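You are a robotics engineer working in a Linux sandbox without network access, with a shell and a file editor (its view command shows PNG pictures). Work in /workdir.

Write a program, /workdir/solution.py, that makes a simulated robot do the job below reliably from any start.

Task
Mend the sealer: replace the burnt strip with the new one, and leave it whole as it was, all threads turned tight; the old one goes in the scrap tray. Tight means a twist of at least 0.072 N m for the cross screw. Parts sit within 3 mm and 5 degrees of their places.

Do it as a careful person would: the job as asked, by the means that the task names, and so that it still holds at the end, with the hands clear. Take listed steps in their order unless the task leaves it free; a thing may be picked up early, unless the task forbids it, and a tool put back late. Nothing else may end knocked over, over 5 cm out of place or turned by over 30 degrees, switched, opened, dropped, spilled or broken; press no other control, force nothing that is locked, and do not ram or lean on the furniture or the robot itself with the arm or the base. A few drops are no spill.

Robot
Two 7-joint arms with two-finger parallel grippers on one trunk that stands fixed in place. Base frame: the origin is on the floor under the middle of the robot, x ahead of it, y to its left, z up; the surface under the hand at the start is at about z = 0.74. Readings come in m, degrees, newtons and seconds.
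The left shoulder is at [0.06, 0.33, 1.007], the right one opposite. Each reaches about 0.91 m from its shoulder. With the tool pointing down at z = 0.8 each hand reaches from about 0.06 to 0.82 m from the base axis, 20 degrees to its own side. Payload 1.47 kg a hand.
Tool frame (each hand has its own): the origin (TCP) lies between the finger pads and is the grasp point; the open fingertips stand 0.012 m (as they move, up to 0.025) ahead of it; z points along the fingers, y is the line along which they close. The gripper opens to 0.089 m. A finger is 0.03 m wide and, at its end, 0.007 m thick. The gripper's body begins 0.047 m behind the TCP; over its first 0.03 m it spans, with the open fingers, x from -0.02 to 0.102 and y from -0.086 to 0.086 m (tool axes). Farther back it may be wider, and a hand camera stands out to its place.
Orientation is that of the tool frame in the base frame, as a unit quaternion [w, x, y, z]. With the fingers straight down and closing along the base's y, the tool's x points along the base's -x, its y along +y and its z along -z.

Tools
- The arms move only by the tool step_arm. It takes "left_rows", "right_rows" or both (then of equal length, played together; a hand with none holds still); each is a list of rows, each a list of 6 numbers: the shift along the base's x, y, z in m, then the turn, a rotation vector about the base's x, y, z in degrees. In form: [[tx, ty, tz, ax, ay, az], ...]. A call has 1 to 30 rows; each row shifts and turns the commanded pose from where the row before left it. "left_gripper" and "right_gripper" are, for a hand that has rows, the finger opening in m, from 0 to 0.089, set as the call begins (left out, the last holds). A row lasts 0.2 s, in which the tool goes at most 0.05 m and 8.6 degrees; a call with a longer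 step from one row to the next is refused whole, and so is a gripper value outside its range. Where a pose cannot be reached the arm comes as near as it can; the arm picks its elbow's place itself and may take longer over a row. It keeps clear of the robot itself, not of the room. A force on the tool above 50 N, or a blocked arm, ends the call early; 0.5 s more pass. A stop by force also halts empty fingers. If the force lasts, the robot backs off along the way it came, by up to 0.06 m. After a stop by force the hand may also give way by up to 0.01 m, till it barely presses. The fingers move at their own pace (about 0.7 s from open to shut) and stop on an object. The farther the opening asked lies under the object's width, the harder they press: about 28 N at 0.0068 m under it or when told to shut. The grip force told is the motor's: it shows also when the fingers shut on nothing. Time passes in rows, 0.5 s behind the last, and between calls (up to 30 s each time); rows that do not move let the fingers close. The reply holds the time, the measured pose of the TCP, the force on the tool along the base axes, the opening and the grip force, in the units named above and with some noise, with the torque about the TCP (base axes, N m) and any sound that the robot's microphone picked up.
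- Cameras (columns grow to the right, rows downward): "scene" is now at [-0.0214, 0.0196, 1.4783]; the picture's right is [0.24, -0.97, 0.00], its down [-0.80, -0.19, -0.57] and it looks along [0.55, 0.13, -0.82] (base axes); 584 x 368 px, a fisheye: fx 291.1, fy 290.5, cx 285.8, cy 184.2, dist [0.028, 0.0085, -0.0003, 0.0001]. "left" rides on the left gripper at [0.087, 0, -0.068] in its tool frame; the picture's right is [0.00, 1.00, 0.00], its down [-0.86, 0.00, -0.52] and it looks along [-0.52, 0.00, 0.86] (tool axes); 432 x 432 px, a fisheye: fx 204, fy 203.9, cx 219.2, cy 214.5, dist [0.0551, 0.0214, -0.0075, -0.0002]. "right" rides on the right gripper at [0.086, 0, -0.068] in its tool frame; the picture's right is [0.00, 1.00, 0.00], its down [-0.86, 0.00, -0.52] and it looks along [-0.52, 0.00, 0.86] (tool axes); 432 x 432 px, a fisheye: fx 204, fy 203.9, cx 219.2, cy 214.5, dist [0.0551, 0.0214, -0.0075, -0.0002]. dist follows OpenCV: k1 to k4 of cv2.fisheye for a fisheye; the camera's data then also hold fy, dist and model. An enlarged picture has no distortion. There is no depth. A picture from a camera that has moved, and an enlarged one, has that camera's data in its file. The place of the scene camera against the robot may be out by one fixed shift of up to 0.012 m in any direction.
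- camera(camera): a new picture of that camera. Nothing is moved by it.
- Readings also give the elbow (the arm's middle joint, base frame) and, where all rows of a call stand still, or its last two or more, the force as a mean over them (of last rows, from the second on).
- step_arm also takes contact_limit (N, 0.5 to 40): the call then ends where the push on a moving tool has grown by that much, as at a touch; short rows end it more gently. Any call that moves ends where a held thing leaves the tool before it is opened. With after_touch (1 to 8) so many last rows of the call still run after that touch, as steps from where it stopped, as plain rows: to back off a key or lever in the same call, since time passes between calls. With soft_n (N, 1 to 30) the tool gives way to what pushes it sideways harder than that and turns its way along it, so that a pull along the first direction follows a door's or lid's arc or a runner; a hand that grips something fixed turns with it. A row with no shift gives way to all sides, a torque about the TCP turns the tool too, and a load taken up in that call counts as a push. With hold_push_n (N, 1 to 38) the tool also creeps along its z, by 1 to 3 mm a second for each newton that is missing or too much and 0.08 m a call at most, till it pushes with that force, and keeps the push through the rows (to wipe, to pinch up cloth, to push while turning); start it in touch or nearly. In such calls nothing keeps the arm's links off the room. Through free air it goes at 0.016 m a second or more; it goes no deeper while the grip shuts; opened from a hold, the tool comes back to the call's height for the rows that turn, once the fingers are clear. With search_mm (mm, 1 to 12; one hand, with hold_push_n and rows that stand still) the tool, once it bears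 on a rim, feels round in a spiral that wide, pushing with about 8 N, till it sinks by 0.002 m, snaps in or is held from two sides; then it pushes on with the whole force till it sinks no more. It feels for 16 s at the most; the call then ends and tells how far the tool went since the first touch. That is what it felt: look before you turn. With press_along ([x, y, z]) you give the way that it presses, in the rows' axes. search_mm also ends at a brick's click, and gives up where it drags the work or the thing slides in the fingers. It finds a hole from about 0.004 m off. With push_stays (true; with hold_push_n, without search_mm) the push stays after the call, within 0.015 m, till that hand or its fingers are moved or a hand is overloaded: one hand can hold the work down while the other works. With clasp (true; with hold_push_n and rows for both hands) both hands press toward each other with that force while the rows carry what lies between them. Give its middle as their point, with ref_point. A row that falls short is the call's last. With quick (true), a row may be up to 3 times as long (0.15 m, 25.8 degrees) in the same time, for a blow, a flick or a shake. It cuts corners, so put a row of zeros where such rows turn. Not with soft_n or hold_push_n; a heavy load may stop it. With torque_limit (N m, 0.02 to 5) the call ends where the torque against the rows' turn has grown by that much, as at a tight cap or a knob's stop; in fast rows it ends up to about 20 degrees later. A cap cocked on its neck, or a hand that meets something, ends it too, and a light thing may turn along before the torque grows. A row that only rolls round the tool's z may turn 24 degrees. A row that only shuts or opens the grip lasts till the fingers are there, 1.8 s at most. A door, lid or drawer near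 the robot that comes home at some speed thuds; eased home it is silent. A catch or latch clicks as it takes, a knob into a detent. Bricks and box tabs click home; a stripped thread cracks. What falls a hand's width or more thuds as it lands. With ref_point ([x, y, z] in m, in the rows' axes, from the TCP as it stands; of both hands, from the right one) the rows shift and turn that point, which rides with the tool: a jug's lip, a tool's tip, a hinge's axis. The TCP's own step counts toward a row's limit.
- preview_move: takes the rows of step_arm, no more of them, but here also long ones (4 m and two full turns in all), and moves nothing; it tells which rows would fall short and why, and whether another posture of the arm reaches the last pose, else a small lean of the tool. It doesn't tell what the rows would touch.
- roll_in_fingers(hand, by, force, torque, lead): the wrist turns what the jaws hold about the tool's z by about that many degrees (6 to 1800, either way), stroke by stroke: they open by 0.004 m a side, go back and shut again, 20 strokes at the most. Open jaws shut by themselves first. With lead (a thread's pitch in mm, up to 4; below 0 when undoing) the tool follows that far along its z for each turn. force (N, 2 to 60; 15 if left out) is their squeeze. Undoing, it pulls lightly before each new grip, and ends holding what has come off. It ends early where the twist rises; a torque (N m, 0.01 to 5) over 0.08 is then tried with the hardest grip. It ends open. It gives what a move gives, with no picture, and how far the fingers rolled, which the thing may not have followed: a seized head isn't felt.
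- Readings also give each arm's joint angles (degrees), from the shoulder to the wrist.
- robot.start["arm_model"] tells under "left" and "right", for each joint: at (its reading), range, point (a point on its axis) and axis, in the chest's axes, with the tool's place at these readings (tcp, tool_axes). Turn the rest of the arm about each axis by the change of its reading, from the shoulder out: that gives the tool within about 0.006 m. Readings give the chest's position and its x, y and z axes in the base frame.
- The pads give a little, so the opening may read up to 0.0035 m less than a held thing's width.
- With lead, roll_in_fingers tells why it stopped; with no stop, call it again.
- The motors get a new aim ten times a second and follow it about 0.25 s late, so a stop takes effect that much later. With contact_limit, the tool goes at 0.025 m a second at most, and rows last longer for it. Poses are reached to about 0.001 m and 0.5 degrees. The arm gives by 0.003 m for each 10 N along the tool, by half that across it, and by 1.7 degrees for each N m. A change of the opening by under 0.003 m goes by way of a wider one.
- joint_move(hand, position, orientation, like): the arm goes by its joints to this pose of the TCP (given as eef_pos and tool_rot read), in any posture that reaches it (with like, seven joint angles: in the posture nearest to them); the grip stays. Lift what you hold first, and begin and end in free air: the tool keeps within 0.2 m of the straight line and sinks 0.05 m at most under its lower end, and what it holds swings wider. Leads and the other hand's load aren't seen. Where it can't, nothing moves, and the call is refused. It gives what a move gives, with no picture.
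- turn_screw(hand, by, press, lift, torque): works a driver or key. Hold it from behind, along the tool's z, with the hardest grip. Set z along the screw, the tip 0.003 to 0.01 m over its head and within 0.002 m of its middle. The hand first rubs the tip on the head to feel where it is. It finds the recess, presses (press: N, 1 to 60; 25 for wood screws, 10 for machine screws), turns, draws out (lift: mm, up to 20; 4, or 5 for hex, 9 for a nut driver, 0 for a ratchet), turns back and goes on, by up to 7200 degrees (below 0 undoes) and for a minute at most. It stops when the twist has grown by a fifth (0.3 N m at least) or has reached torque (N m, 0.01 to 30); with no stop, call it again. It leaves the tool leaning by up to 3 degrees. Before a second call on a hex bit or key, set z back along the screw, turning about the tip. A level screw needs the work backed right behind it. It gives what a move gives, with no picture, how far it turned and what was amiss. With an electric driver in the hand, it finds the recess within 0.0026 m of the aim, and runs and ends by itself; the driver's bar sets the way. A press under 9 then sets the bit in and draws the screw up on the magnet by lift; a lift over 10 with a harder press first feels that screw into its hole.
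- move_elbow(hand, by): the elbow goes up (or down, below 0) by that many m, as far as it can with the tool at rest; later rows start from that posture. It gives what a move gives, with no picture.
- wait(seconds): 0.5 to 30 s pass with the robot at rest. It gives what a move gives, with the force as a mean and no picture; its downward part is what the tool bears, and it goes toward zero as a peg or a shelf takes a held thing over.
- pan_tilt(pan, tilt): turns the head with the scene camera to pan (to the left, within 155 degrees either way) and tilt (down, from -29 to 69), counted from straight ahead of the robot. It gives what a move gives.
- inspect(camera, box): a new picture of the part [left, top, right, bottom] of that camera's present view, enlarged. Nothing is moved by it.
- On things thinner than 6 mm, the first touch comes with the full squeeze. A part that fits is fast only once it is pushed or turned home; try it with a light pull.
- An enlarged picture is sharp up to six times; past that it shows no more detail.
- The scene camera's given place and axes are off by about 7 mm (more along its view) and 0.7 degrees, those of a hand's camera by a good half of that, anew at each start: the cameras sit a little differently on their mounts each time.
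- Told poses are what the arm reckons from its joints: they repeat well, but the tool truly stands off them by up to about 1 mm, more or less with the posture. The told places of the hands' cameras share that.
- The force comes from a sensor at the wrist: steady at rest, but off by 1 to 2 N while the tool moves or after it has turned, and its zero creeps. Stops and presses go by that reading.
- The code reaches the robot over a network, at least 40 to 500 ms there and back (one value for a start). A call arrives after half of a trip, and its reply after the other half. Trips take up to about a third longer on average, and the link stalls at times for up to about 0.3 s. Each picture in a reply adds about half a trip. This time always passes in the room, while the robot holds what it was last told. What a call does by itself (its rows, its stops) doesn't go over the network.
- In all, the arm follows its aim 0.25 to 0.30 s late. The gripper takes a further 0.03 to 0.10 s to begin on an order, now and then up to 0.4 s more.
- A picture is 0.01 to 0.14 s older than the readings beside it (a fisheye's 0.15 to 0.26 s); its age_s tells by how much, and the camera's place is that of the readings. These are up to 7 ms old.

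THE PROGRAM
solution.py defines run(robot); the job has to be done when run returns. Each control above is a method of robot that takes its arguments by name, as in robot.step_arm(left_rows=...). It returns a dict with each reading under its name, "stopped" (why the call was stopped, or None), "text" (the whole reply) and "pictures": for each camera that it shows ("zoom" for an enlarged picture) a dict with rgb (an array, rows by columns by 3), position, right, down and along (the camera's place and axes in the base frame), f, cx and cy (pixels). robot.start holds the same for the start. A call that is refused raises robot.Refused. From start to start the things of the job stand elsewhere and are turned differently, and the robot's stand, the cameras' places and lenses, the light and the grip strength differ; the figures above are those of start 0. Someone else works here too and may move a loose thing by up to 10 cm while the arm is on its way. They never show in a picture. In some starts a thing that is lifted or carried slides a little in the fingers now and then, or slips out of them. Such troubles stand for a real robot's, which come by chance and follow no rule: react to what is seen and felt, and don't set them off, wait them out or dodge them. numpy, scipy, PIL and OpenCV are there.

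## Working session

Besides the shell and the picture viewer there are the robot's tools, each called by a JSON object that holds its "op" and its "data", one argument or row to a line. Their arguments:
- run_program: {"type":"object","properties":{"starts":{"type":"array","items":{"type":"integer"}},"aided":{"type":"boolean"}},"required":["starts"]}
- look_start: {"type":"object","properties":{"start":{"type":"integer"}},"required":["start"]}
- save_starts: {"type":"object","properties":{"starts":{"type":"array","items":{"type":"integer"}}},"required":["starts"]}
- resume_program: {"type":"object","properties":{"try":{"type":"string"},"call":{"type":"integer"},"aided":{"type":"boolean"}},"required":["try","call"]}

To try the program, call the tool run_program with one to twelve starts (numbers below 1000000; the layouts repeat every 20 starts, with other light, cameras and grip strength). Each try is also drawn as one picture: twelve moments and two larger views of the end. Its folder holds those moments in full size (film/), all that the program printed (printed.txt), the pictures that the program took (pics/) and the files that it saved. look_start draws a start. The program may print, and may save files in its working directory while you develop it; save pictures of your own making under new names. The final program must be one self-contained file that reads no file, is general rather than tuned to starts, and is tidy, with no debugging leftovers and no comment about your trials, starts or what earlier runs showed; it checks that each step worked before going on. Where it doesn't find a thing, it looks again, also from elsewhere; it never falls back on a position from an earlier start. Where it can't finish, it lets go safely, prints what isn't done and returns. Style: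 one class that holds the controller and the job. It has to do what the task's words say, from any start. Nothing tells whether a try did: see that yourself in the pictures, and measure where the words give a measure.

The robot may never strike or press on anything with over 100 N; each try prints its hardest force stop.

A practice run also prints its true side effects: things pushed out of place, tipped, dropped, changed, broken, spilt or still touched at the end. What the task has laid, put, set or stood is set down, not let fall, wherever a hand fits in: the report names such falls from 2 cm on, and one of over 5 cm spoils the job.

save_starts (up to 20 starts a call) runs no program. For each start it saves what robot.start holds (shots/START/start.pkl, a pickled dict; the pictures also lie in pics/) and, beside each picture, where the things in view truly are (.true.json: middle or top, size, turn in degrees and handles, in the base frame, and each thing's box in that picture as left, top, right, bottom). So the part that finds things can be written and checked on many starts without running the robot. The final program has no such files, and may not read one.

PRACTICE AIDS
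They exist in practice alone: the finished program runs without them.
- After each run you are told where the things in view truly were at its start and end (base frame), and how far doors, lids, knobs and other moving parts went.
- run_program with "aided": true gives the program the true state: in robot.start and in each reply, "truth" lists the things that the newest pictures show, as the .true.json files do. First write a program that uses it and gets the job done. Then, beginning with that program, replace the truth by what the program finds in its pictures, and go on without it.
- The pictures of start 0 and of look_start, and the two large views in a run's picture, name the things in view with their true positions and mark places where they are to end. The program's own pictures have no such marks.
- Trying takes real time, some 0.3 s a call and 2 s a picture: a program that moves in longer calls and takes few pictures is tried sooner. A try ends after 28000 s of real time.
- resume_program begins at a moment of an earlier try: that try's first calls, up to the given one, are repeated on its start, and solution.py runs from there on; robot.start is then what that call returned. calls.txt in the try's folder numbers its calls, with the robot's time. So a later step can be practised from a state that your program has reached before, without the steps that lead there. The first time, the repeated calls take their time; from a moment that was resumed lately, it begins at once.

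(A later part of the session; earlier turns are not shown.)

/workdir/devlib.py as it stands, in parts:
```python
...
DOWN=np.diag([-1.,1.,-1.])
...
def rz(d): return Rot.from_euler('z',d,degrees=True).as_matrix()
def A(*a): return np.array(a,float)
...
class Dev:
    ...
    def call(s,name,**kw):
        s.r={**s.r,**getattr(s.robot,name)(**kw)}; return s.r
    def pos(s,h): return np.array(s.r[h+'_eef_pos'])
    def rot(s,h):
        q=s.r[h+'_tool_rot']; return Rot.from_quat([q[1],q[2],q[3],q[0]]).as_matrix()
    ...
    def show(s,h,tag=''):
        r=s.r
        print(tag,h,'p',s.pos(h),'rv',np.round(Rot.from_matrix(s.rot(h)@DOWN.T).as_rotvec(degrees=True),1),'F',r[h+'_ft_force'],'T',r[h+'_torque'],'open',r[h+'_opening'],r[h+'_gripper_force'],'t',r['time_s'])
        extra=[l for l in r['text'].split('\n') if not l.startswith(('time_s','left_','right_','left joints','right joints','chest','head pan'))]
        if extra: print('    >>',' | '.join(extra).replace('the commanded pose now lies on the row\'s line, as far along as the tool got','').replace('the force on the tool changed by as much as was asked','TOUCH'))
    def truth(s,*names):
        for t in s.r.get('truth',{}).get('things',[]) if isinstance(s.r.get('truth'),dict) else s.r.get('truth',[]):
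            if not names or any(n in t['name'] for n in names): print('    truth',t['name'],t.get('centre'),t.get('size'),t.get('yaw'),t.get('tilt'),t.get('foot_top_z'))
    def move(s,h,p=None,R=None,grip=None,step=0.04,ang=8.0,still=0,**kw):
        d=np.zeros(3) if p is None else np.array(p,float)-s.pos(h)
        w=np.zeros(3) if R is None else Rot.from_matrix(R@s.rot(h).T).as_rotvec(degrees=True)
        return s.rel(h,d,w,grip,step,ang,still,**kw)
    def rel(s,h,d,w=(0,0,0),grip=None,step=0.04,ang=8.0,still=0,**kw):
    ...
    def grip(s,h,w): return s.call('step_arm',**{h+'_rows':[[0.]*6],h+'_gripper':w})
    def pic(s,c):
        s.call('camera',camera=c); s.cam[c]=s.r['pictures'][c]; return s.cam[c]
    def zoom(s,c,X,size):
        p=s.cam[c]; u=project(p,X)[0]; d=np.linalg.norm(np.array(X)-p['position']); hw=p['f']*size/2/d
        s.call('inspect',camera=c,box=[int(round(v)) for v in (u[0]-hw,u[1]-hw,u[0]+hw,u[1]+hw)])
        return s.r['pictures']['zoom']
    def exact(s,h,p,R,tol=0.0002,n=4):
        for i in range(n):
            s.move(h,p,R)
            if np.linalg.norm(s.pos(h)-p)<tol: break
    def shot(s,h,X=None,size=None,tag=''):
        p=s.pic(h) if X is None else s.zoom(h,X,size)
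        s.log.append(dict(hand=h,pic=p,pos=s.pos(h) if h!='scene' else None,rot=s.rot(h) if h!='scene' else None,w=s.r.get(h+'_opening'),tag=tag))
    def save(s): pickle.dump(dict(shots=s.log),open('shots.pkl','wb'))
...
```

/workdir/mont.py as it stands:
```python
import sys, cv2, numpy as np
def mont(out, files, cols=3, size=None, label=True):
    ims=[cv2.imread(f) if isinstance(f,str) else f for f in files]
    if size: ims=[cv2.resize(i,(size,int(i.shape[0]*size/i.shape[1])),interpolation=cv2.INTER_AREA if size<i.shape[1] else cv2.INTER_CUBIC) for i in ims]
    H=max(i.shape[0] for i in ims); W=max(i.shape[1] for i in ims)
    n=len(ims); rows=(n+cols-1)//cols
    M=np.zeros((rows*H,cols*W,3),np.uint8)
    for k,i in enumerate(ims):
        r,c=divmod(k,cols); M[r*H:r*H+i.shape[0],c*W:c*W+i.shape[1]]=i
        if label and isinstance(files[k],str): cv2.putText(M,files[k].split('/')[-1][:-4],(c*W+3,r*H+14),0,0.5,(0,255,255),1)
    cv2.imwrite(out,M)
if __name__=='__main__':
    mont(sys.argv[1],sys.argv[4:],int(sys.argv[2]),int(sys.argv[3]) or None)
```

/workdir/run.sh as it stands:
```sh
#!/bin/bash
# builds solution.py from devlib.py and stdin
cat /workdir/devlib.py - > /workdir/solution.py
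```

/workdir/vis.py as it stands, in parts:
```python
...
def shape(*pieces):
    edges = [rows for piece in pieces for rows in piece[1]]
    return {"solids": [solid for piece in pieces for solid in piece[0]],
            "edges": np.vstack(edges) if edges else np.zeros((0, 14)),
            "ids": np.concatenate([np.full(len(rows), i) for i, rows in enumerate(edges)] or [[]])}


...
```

View /workdir/v/a.png

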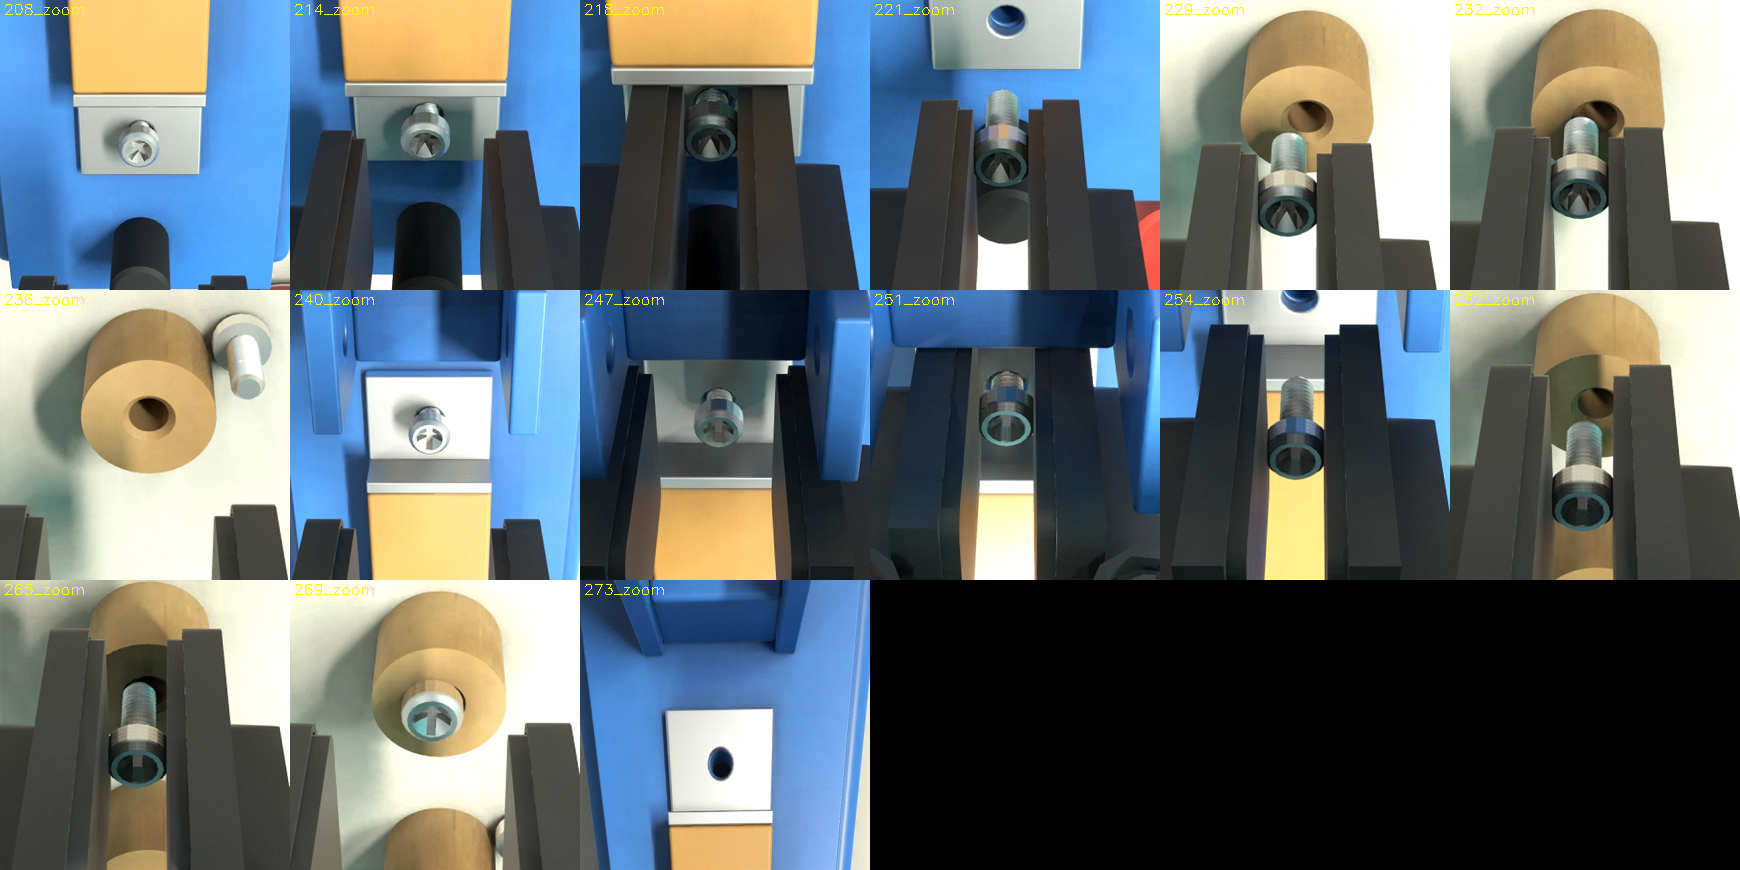

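```bash
cd /workdir; sed -n '158,166p' runs/012_start0/calls.txt | tr '\n' ';'; tail -8 runs/012_start0/calls.txt | tr '\n' ';'
```

```text
158 727.2 s wait;159 728.6 s step_arm;160 732.0 s step_arm;161 737.8 s joint_move;162 741.7 s joint_move;163 742.0 s camera;164 743.6 s step_arm;165 743.9 s camera;166 744.4 s inspect;226 806.1 s inspect;227 807.7 s step_arm;228 810.6 s step_arm;229 810.9 s camera;230 811.4 s inspect;231 813.9 s step_arm;232 815.3 s step_arm;233 815.6 s camera;
```

```bash
cd /workdir
python3 - <<'EOF'
s=open('devlib.py').read()
s=s.replace("        s.call('inspect'","        H,W=p['rgb'].shape[:2]; hw=min(hw,H/2-1); u=np.clip(u,hw,[W-hw,H-hw])\n        s.call('inspect'")
open('devlib.py','w').write(s)
EOF
./run.sh <<'EOF'
def run(robot):
    d=Dev(robot); L,R='left','right'
    d.call('wait',seconds=0.5)
    B=A(0.402,0.03,0.814); Y=rz(-90)@DOWN
    d.pic('scene'); d.shot(R); d.shot(R,B+[0,0.118,0],0.06,'cover held')
    for i in range(3): d.rel(R,[0,0,0.005],still=2); d.show(R)
    d.rel(R,[0,0,0.03]); d.shot(R); d.shot(R,B+[0,0.118,0.02],0.1,'cover up'); d.pic('scene'); d.zoom('scene',B+[0,0.1,0.02],0.12); d.truth('strip')
    d.move(R,B+[0.095,0,0.09],Y); d.move(R,B+[0.095,0,-0.01],Y); d.rel(R,[0,0,-0.04],step=0.002,contact_limit=3); d.show(R,'cover down')
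    d.grip(R,0.045); d.rel(R,[0,0,0.13]); d.shot(R); d.truth('cover')
    for y in (0.04,-0.15):
        d.move(R,B+[0,y,0.09],Y); d.shot(R); d.shot(R,B+[0,y+0.06,0],0.08,'burnt'); d.truth('burnt')
    d.move(R,B+[0,0,0.09],Y,grip=0.03); d.move(R,B+[0,0,0.026],Y,step=0.02); d.grip(R,0.0); d.show(R,'strip'); d.shot(R); d.shot(R,B+[0,0.09,0],0.05,'strip held')
    for i in range(3): d.rel(R,[0,0,0.005],still=2); d.show(R)
    d.shot(R); d.shot(R,B+[0,0.09,0.01],0.05,'strip up'); d.pic('scene'); d.zoom('scene',B+[0,0.1,0.0],0.1)
    d.rel(R,[0,0,0.04]); d.move(R,[0.48,-0.305,0.88],Y); d.move(R,[0.48,-0.305,0.80],Y); d.rel(R,[0,0,-0.03],step=0.002,contact_limit=3); d.show(R,'tray')
    d.grip(R,0.03); d.rel(R,[0,0,0.12]); d.shot(R); d.truth('burnt'); d.shot(R,[0.48,-0.24,0.76],0.15,'tray')
    for yaw,P,y in ((-90,[0,0.06,0.09],0.12),(-90,[0,0.0,0.09],0.12),(-90,[0,-0.17,0.09],-0.12),(0,[0,-0.11,0.09],-0.12),(0,[0.0,0.12,0.11],0.13),(-180,[-0.02,0.12,0.11],0.13)):
        if yaw==-180: d.move(R,B+P,Y)
        d.move(R,B+P,rz(yaw)@DOWN,grip=0.06,still=1); d.shot(R); d.shot(R,B+[0,y,0],0.11,'bare')
    d.save()
EOF
```

```text
(no output)
```

{"op": "resume_program", "data": {
  "try": "012_start0",
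  "call": 232,
  "aided": true
}}

```text
start 0: the program ran to its end; ended at 888 s after 63 calls; force stops 0; side effects: sealer driver is still touched; picture: runs/013_start0/film.png
truly, at the start (base frame, m): new strip middle [0.272, 0.3, 0.764], turned -90.0 degrees; strip cover middle [0.402, 0.03, 0.82], turned -90.0 degrees; sealer arm middle [0.402, 0.027, 0.851], turned -90.0 degrees; hinge pin middle [0.395, 0.182, 0.846], turned -90.0 degrees; sealer scrap top [0.48, -0.305, 0.756], turned -90.0 degrees; sealer body middle [0.4, 0.03, 0.805], turned -90.0 degrees; scrap tray middle [0.48, -0.305, 0.762], turned -90.0 degrees; sealer board middle [0.467, 0.0, 0.754], turned -90.0 degrees; cross screwdriver middle [0.262, -0.27, 0.767], turned 90.0 degrees; leaflet middle [0.635, 0.2, 0.885], turned -90.0 degrees
truly, at the end (base frame, m): new strip middle [0.272, 0.3, 0.764], turned -90.0 degrees; strip cover middle [0.497, 0.03, 0.758], turned -90.0 degrees; sealer arm middle [0.29, 0.027, 0.773], turned -90.0 degrees; hinge pin middle [0.412, 0.32, 0.761], turned -89.0 degrees; cross screw middle [0.341, -0.23, 0.764], turned -95.0 degrees; cross screw middle [0.357, -0.27, 0.76], turned -177.0 degrees; burnt strip middle [0.48, -0.304, 0.76], turned -90.0 degrees; cross screwdriver middle [0.359, 0.397, 1.054], turned -61.0 degrees; sealer body middle [0.401, 0.03, 0.805], turned -90.0 degrees; sealer board middle [0.467, 0.0, 0.754], turned -90.0 degrees; leaflet middle [0.635, 0.2, 0.885], turned -90.0 degrees
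 right p [0.4014 0.0298 0.8449] rv [ -0.   -0.1 -90.1] F [0.0, 0.0, -0.4] T [0.0, 0.01, 0.0] open 0.0281 28.2 t 819.4
 right p [0.4011 0.0301 0.85  ] rv [  0.1  -0.1 -90.1] F [0.0, 0.1, -0.6] T [-0.01, -0.01, 0.0] open 0.0281 27.5 t 820.8
 right p [0.4008 0.0307 0.8554] rv [  0.1  -0.1 -90.1] F [0.1, 0.1, -0.4] T [-0.01, 0.01, 0.0] open 0.0281 28.2 t 822.2
    truth new strip [0.272, 0.3, 0.764] [0.2, 0.016, 0.008] -90.0 0 [0.76, 0.768]
    truth strip cover [0.401, 0.029, 0.866] [0.258, 0.028, 0.012] -90.0 0 [0.86, 0.872]
    truth burnt strip [0.402, 0.03, 0.818] [0.2, 0.016, 0.008] -90.0 0 [0.814, 0.822]
cover down right p [0.497  0.0306 0.7782] rv [ -0.1   0.4 -90.2] F [0.0, 0.1, 0.7] T [-0.11, 0.01, 0.01] open 0.0281 28.2 t 831.9
    >> stopped in row 15 (right hand): TOUCH; 
    truth strip cover [0.497, 0.03, 0.758] [0.258, 0.028, 0.012] -90.0 0 [0.752, 0.764]
    truth burnt strip [0.402, 0.03, 0.818] [0.2, 0.016, 0.008] -90.0 0 [0.814, 0.822]
    truth burnt strip [0.402, 0.03, 0.818] [0.2, 0.016, 0.008] -90.0 0 [0.814, 0.822]
strip right p [0.4017 0.0296 0.8405] rv [  0.3   0.  -89.8] F [-0.1, 0.1, 0.1] T [0.04, -0.02, 0.02] open 0.016 27.9 t 845.0
 right p [0.4018 0.0291 0.8454] rv [  0.3   0.  -89.8] F [0.2, -0.1, -0.3] T [0.02, 0.03, 0.01] open 0.016 27.8 t 847.3
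 right p [0.4016 0.0292 0.8501] rv [  0.3   0.  -89.8] F [0.0, -0.1, -0.4] T [0.02, 0.01, 0.01] open 0.016 27.7 t 848.7
 right p [0.4014 0.0293 0.8553] rv [  0.3   0.  -89.8] F [-0.2, -0.1, -0.3] T [0.01, -0.03, 0.02] open 0.016 28.1 t 850.1
tray right p [ 0.4797 -0.3041  0.7826] rv [  0.1   0.4 -89.8] F [-0.2, -0.3, 1.0] T [0.1, 0.01, 0.02] open 0.016 28.0 t 860.0
    >> stopped in row 11 (right hand): TOUCH; 
    truth burnt strip [0.48, -0.304, 0.76] [0.2, 0.016, 0.008] -90.0 0 [0.756, 0.764]
```

```bash
cd /workdir; python3 mont.py v/a.png 5 340 $(ls runs/013_start0/pics/*zoom.png)
```

```text
(no output)
```

View /workdir/v/a.png

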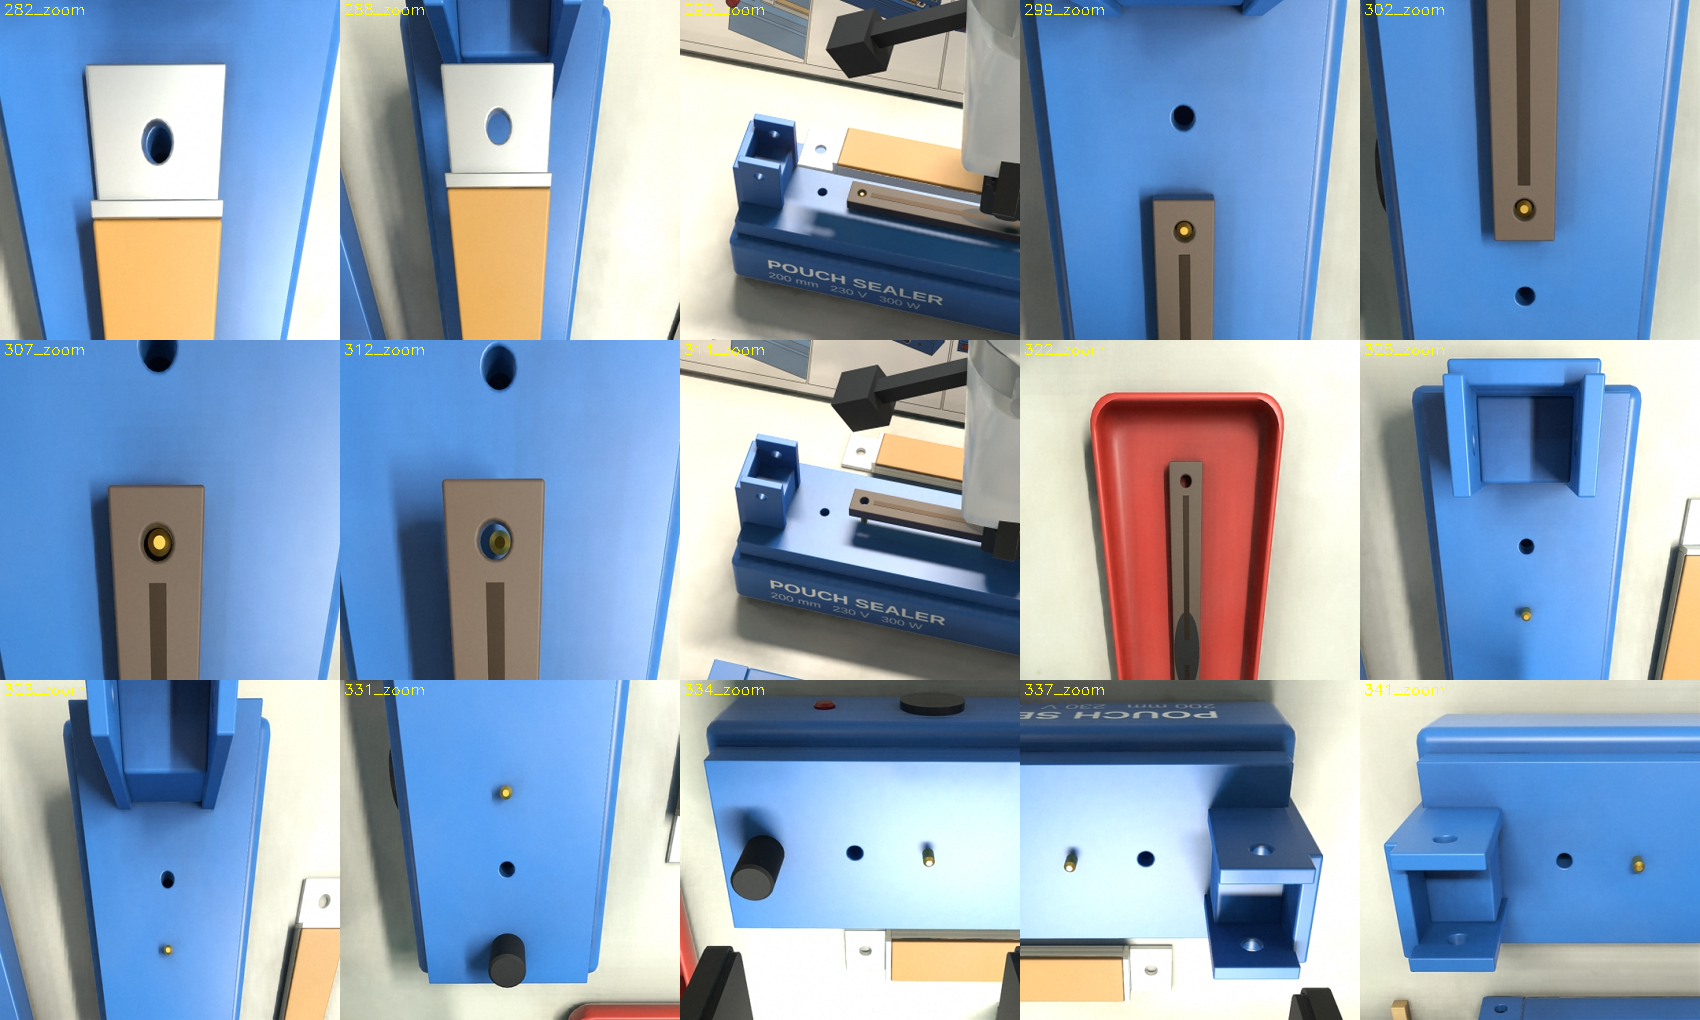

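```bash
cd /workdir
./run.sh <<'EOF'
def run(robot):
    d=Dev(robot); L,R='left','right'
    d.call('wait',seconds=0.5)
    B=A(0.402,0.03,0.814); Y=rz(-90)@DOWN
    def see(tag):
        d.show(R,tag); d.shot(R); p=d.pos(R)+[0,0,-0.02]; d.shot(R,p+[0,0.118,0],0.05,tag); d.zoom('scene',p+[0,0.118,0],0.06); d.truth('cross screw ','cover')
        for t in d.r['truth']:
            if t['name']=='cross screw': print('     ',t['centre'],t['tilt'])
    d.pic('scene')
    d.move(R,B+[0,0,0.1],Y,grip=0.045); d.move(R,B+[0,0,0.036],Y); d.exact(R,B+[0,0,0.027],Y); d.grip(R,0.0); see('grip')
    d.rel(R,[0,0,0.025],step=0.002); see('up')
    d.rel(R,[0,0,0.03]); d.move(R,B+[0.095,0,0.09],Y); d.move(R,B+[0.095,0,-0.015],Y); see('over'); d.rel(R,[0,0,-0.03],step=0.001,contact_limit=3); see('down')
    d.grip(R,0.045); p=d.pos(R); d.rel(R,[0,0,0.05]); d.call('wait',seconds=5); d.move(R,p); see('stood')
    d.grip(R,0.0); d.rel(R,[0,0,0.02],step=0.002); see('up again')
    d.move(R,B+[0.095,0,0.09],Y); d.move(R,B+[0,0,0.09],Y); d.exact(R,B+[0,0,0.048],Y); see('above')
    d.rel(R,[0,0,-0.025],step=0.001,contact_limit=3); see('home'); d.grip(R,0.045); d.rel(R,[0,0,0.05]); d.pic('scene'); d.truth('screw','cover')
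    d.save()
EOF
```

```text
(no output)
```

{"op": "resume_program", "data": {
  "try": "012_start0",
  "call": 162,
  "aided": true
}}

```text
start 0: the program ran to its end; ended at 805 s after 54 calls; force stops 0; side effects: sealer driver is still touched; picture: runs/014_start0/film.png
truly, at the start (base frame, m): new strip middle [0.272, 0.3, 0.764], turned -90.0 degrees; strip cover middle [0.402, 0.03, 0.82], turned -90.0 degrees; sealer arm middle [0.402, 0.027, 0.851], turned -90.0 degrees; hinge pin middle [0.395, 0.182, 0.846], turned -90.0 degrees; sealer scrap top [0.48, -0.305, 0.756], turned -90.0 degrees; sealer body middle [0.4, 0.03, 0.805], turned -90.0 degrees; scrap tray middle [0.48, -0.305, 0.762], turned -90.0 degrees; sealer board middle [0.467, 0.0, 0.754], turned -90.0 degrees; cross screwdriver middle [0.262, -0.27, 0.767], turned 90.0 degrees; leaflet middle [0.635, 0.2, 0.885], turned -90.0 degrees
truly, at the end (base frame, m): new strip middle [0.272, 0.3, 0.764], turned -90.0 degrees; strip cover middle [0.403, 0.031, 0.82], turned -90.0 degrees; sealer arm middle [0.29, 0.027, 0.773], turned -90.0 degrees; hinge pin middle [0.412, 0.32, 0.761], turned -89.0 degrees; cross screw middle [0.4, 0.149, 0.82], turned -91.0 degrees; cross screw middle [0.402, -0.088, 0.818], turned 40.0 degrees; sealer scrap top [0.48, -0.305, 0.756], turned -90.0 degrees; cross screwdriver middle [0.359, 0.396, 1.054], turned -61.0 degrees; sealer body middle [0.401, 0.03, 0.805], turned -90.0 degrees; sealer board middle [0.467, 0.0, 0.754], turned -90.0 degrees; leaflet middle [0.635, 0.2, 0.885], turned -90.0 degrees; scrap tray middle [0.48, -0.305, 0.762], turned -90.0 degrees
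015 0.0297 0.8415] rv [  0.1   0.1 -89.7] F [2.1, 0.6, -1.8] T [-0.07, 0.34, -0.02] open 0.0281 28.4 t 751.8
    truth strip cover [0.401, 0.03, 0.82] [0.258, 0.028, 0.012] -90.0 0 [0.814, 0.826]
      [0.402, 0.148, 0.818] 0
      [0.402, -0.088, 0.818] 0
up right p [0.4018 0.0298 0.8665] rv [  0.1   0.1 -89.7] F [2.1, 0.9, -2.5] T [-0.13, 0.36, -0.02] open 0.0281 28.3 t 756.6
    truth strip cover [0.402, 0.03, 0.845] [0.258, 0.028, 0.012] -90.0 0 [0.839, 0.851]
      [0.402, 0.148, 0.838] 0
over right p [0.4971 0.0288 0.799 ] rv [  0.1  -0.1 -90.3] F [2.1, 0.7, -2.4] T [-0.11, 0.36, -0.01] open 0.0281 27.2 t 761.9
    truth strip cover [0.497, 0.029, 0.778] [0.258, 0.028, 0.012] -90.0 0 [0.772, 0.784]
      [0.499, 0.147, 0.771] 0
down right p [0.4971 0.0299 0.7796] rv [  0.1  -0.  -90.3] F [-0.1, 0.1, 0.3] T [0.06, 0.01, 0.0] open 0.0281 27.7 t 768.6
    >> stopped in row 22 (right hand): TOUCH; 
    truth strip cover [0.497, 0.03, 0.758] [0.258, 0.028, 0.012] -90.0 0 [0.752, 0.764]
      [0.499, 0.148, 0.76] 0
      [0.496, -0.088, 0.76] 0
stood right p [0.4975 0.0296 0.7808] rv [  0.3   0.1 -90.2] F [0.2, 0.1, 0.5] T [-0.01, 0.04, 0.0] open 0.0452 0.1 t 779.6
    truth strip cover [0.497, 0.03, 0.758] [0.258, 0.028, 0.012] -90.0 0 [0.752, 0.764]
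      [0.499, 0.148, 0.76] 0
      [0.496, -0.088, 0.76] 0
up again right p [0.497  0.0288 0.8001] rv [  0.1  -0.  -90.2] F [0.1, 0.3, -0.6] T [-0.04, 0.02, -0.01] open 0.0281 28.0 t 785.0
    truth strip cover [0.497, 0.029, 0.778] [0.258, 0.028, 0.012] -90.0 0 [0.772, 0.784]
      [0.499, 0.148, 0.771] 0
above right p [0.4028 0.0299 0.8625] rv [ -0.1  -0.3 -90.3] F [-0.1, -0.1, -0.5] T [0.01, 0.0, -0.01] open 0.0281 28.4 t 793.7
    truth strip cover [0.403, 0.03, 0.84] [0.258, 0.028, 0.012] -90.0 0 [0.833, 0.848]
      [0.404, 0.148, 0.833] 0
home right p [0.4027 0.0302 0.8418] rv [ -0.1  -0.1 -90.3] F [0.0, -0.1, 0.4] T [0.09, 0.0, 0.01] open 0.0281 27.7 t 800.5
    >> stopped in row 23 (right hand): TOUCH; 
    truth strip cover [0.403, 0.031, 0.82] [0.258, 0.028, 0.012] -90.0 0 [0.814, 0.826]
      [0.4, 0.149, 0.82] 43
      [0.402, -0.088, 0.818] 0
    truth strip cover [0.403, 0.031, 0.82] [0.258, 0.028, 0.012] -90.0 0 [0.814, 0.826]
    truth cross screw [0.4, 0.149, 0.82] [0.009, 0.009, 0.016] -91.0 43 [0.811, 0.829]
    truth cross screw [0.402, -0.088, 0.818] [0.009, 0.009, 0.016] 40.0 0 [0.81, 0.826]
    truth cross screwdriver [0.359, 0.396, 1.054] [0.204, 0.034, 0.031] -61.0 87 [0.951, 1.158]
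```

```bash
cd /workdir; python3 mont.py v/a.png 8 220 $(ls runs/014_start0/pics/*zoom.png | awk 'NR%2==1') $(ls runs/014_start0/pics/*zoom.png | awk 'NR%2==0')
```

```text
(no output)
```

View /workdir/v/a.png

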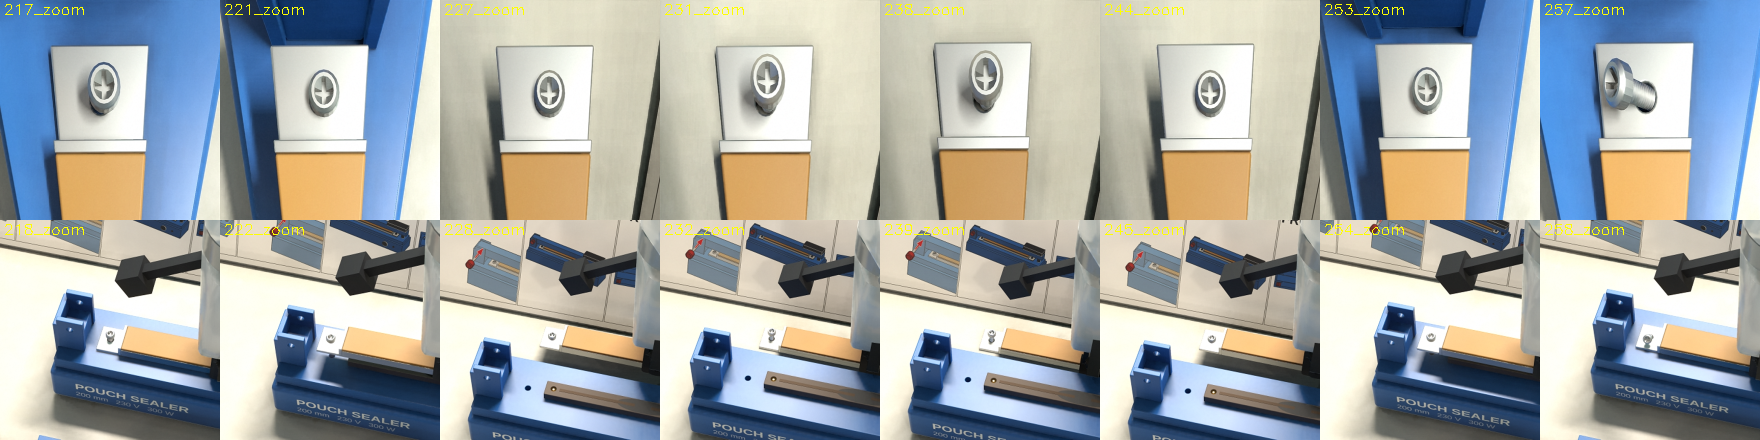

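```bash
cd /workdir
./run.sh <<'EOF'
def run(robot):
    d=Dev(robot); L,R='left','right'
    known={}; held=[None,None,None]; lines=[]
    def log(*a): lines.append(' '.join(str(x) for x in a))
    def note(tag):
        for t in d.r['truth']:
            n=t['name']
            if 'centre' not in t or n=='cross screw': continue
            c=np.array(t['centre'])
            if n==held[0]:
                h=held[1]; o=d.rot(h).T@(c-d.pos(h))
                if held[2] is not None and np.linalg.norm(o-held[2])>0.0018: log('SLIDE',n,tag,'t',d.r['time_s'],np.round((o-held[2])*1000,1),'yaw',t['yaw'],'tilt',t['tilt'],'open',d.r[h+'_opening'],c)
                held[2]=o
            elif n in known and np.linalg.norm(c-known[n]['centre'])>0.003: log('MOVED',n,tag,'t',d.r['time_s'],known[n]['centre'],'->',c,known[n]['yaw'],t['yaw'],'L',d.pos(L),'R',d.pos(R))
            known[n]=t
    def look(h,tag):
        ex=[l for l in d.r['text'].split('\n') if not l.startswith(('time_s','left_','right_','left joints','right joints','chest','head pan','taken'))]
        if ex and 'as was asked' not in ex[0]: log('   text',tag,ex)
        d.pic('scene'); note(tag); d.pic(h); note(tag)
    note('start'); d.call('step_arm',left_rows=[[0,0.02,0,0,0,0]]*8,right_rows=[[0,-0.02,0,0,0,0]]*8); look(L,'aside'); look(R,'aside')
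    b=np.array(known['sealer body']['centre']); B=A(round(b[0]*20)/20+0.002,b[1],0.814)
    def tips(w): return -0.0299+0.055*np.cos(np.arcsin((w/2-0.009)/0.055))
    def handle(h,name,yaw,along,zt,w,wo,dest,pull=False):
        def tgt():
            t=known[name]; a=(t['yaw']+90+90)%180-90
            if name=='hinge pin': o=rz(a)@A(along,0,0)
            else: o=rz(a)@A(0,along,0)
            return A(*(np.array(t['centre'])+o)[:2],t['foot_top_z'][0]+zt+tips(w)),rz(yaw+a)@DOWN
        for i in range(3):
            p,T=tgt(); d.move(h,[p[0],p[1],0.97],T,grip=wo); look(h,name+' above'); d.move(h,p+[0,0,0.05],T); look(h,name+' near')
            if np.linalg.norm(tgt()[0]-p)<0.002: break
            d.rel(h,[0,0,0.1])
        d.move(h,p,T,step=0.005,contact_limit=5); look(h,name+' at'); d.grip(h,0.0)
        held[:]=name,h,None; look(h,name+' gripped'); log('grip',name,d.r[h+'_opening'],d.r[h+'_gripper_force'],'t',d.r['time_s'])
        if pull: d.rel(h,[-0.06,0,0],step=0.01); look(h,name+' pulled')
        d.move(h,[*d.pos(h)[:2],0.93],step=0.02); look(h,name+' lifted')
        if dest is None: dest=p
        d.move(h,[dest[0],dest[1],0.93]); look(h,name+' carried')
        d.move(h,[dest[0],dest[1],0.82]); look(h,name+' lowered')
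        d.rel(h,[0,0,-0.055],step=0.004,contact_limit=3); look(h,name+' down'); log('    put',name,d.r[h+'_opening'])
        held[:]=None,None,None
        d.grip(h,wo); d.move(h,[*d.pos(h)[:2],0.97]); look(h,name+' left')
    try:
        handle(L,'hinge pin',0,-0.030,0.003,0.018,0.035,B+[-0.03,0.29,0],True)
        handle(L,'sealer arm',90,-0.017,0.008,0.026,0.045,B+[-0.11,-0.02,0])
        handle(L,'new strip',90,0,0.001,0.016,0.035,B+[0.07,0.28,0])
        d.move(L,[0.36,0.4,1.05],DOWN)
        handle(R,'cross screwdriver',-90,-0.04,0.004,0.03,0.06,None)
        p=np.array(known['scrap tray']['centre']); d.move(R,p+[0,0,0.2]); look(R,'tray above'); d.move(R,p+[0,0,0.06]); look(R,'tray near'); d.rel(R,[0,0,0.2])
        d.move(R,[0.36,-0.4,1.05])
        handle(L,'sealer arm',90,-0.017,0.008,0.026,0.045,None)
        handle(L,'hinge pin',0,-0.030,0.003,0.018,0.035,None)
    except Exception as e: log('EXC',repr(e))
    open('log.txt','w').write('\n'.join(lines)+'\n')
EOF
```

```text
(no output)
```

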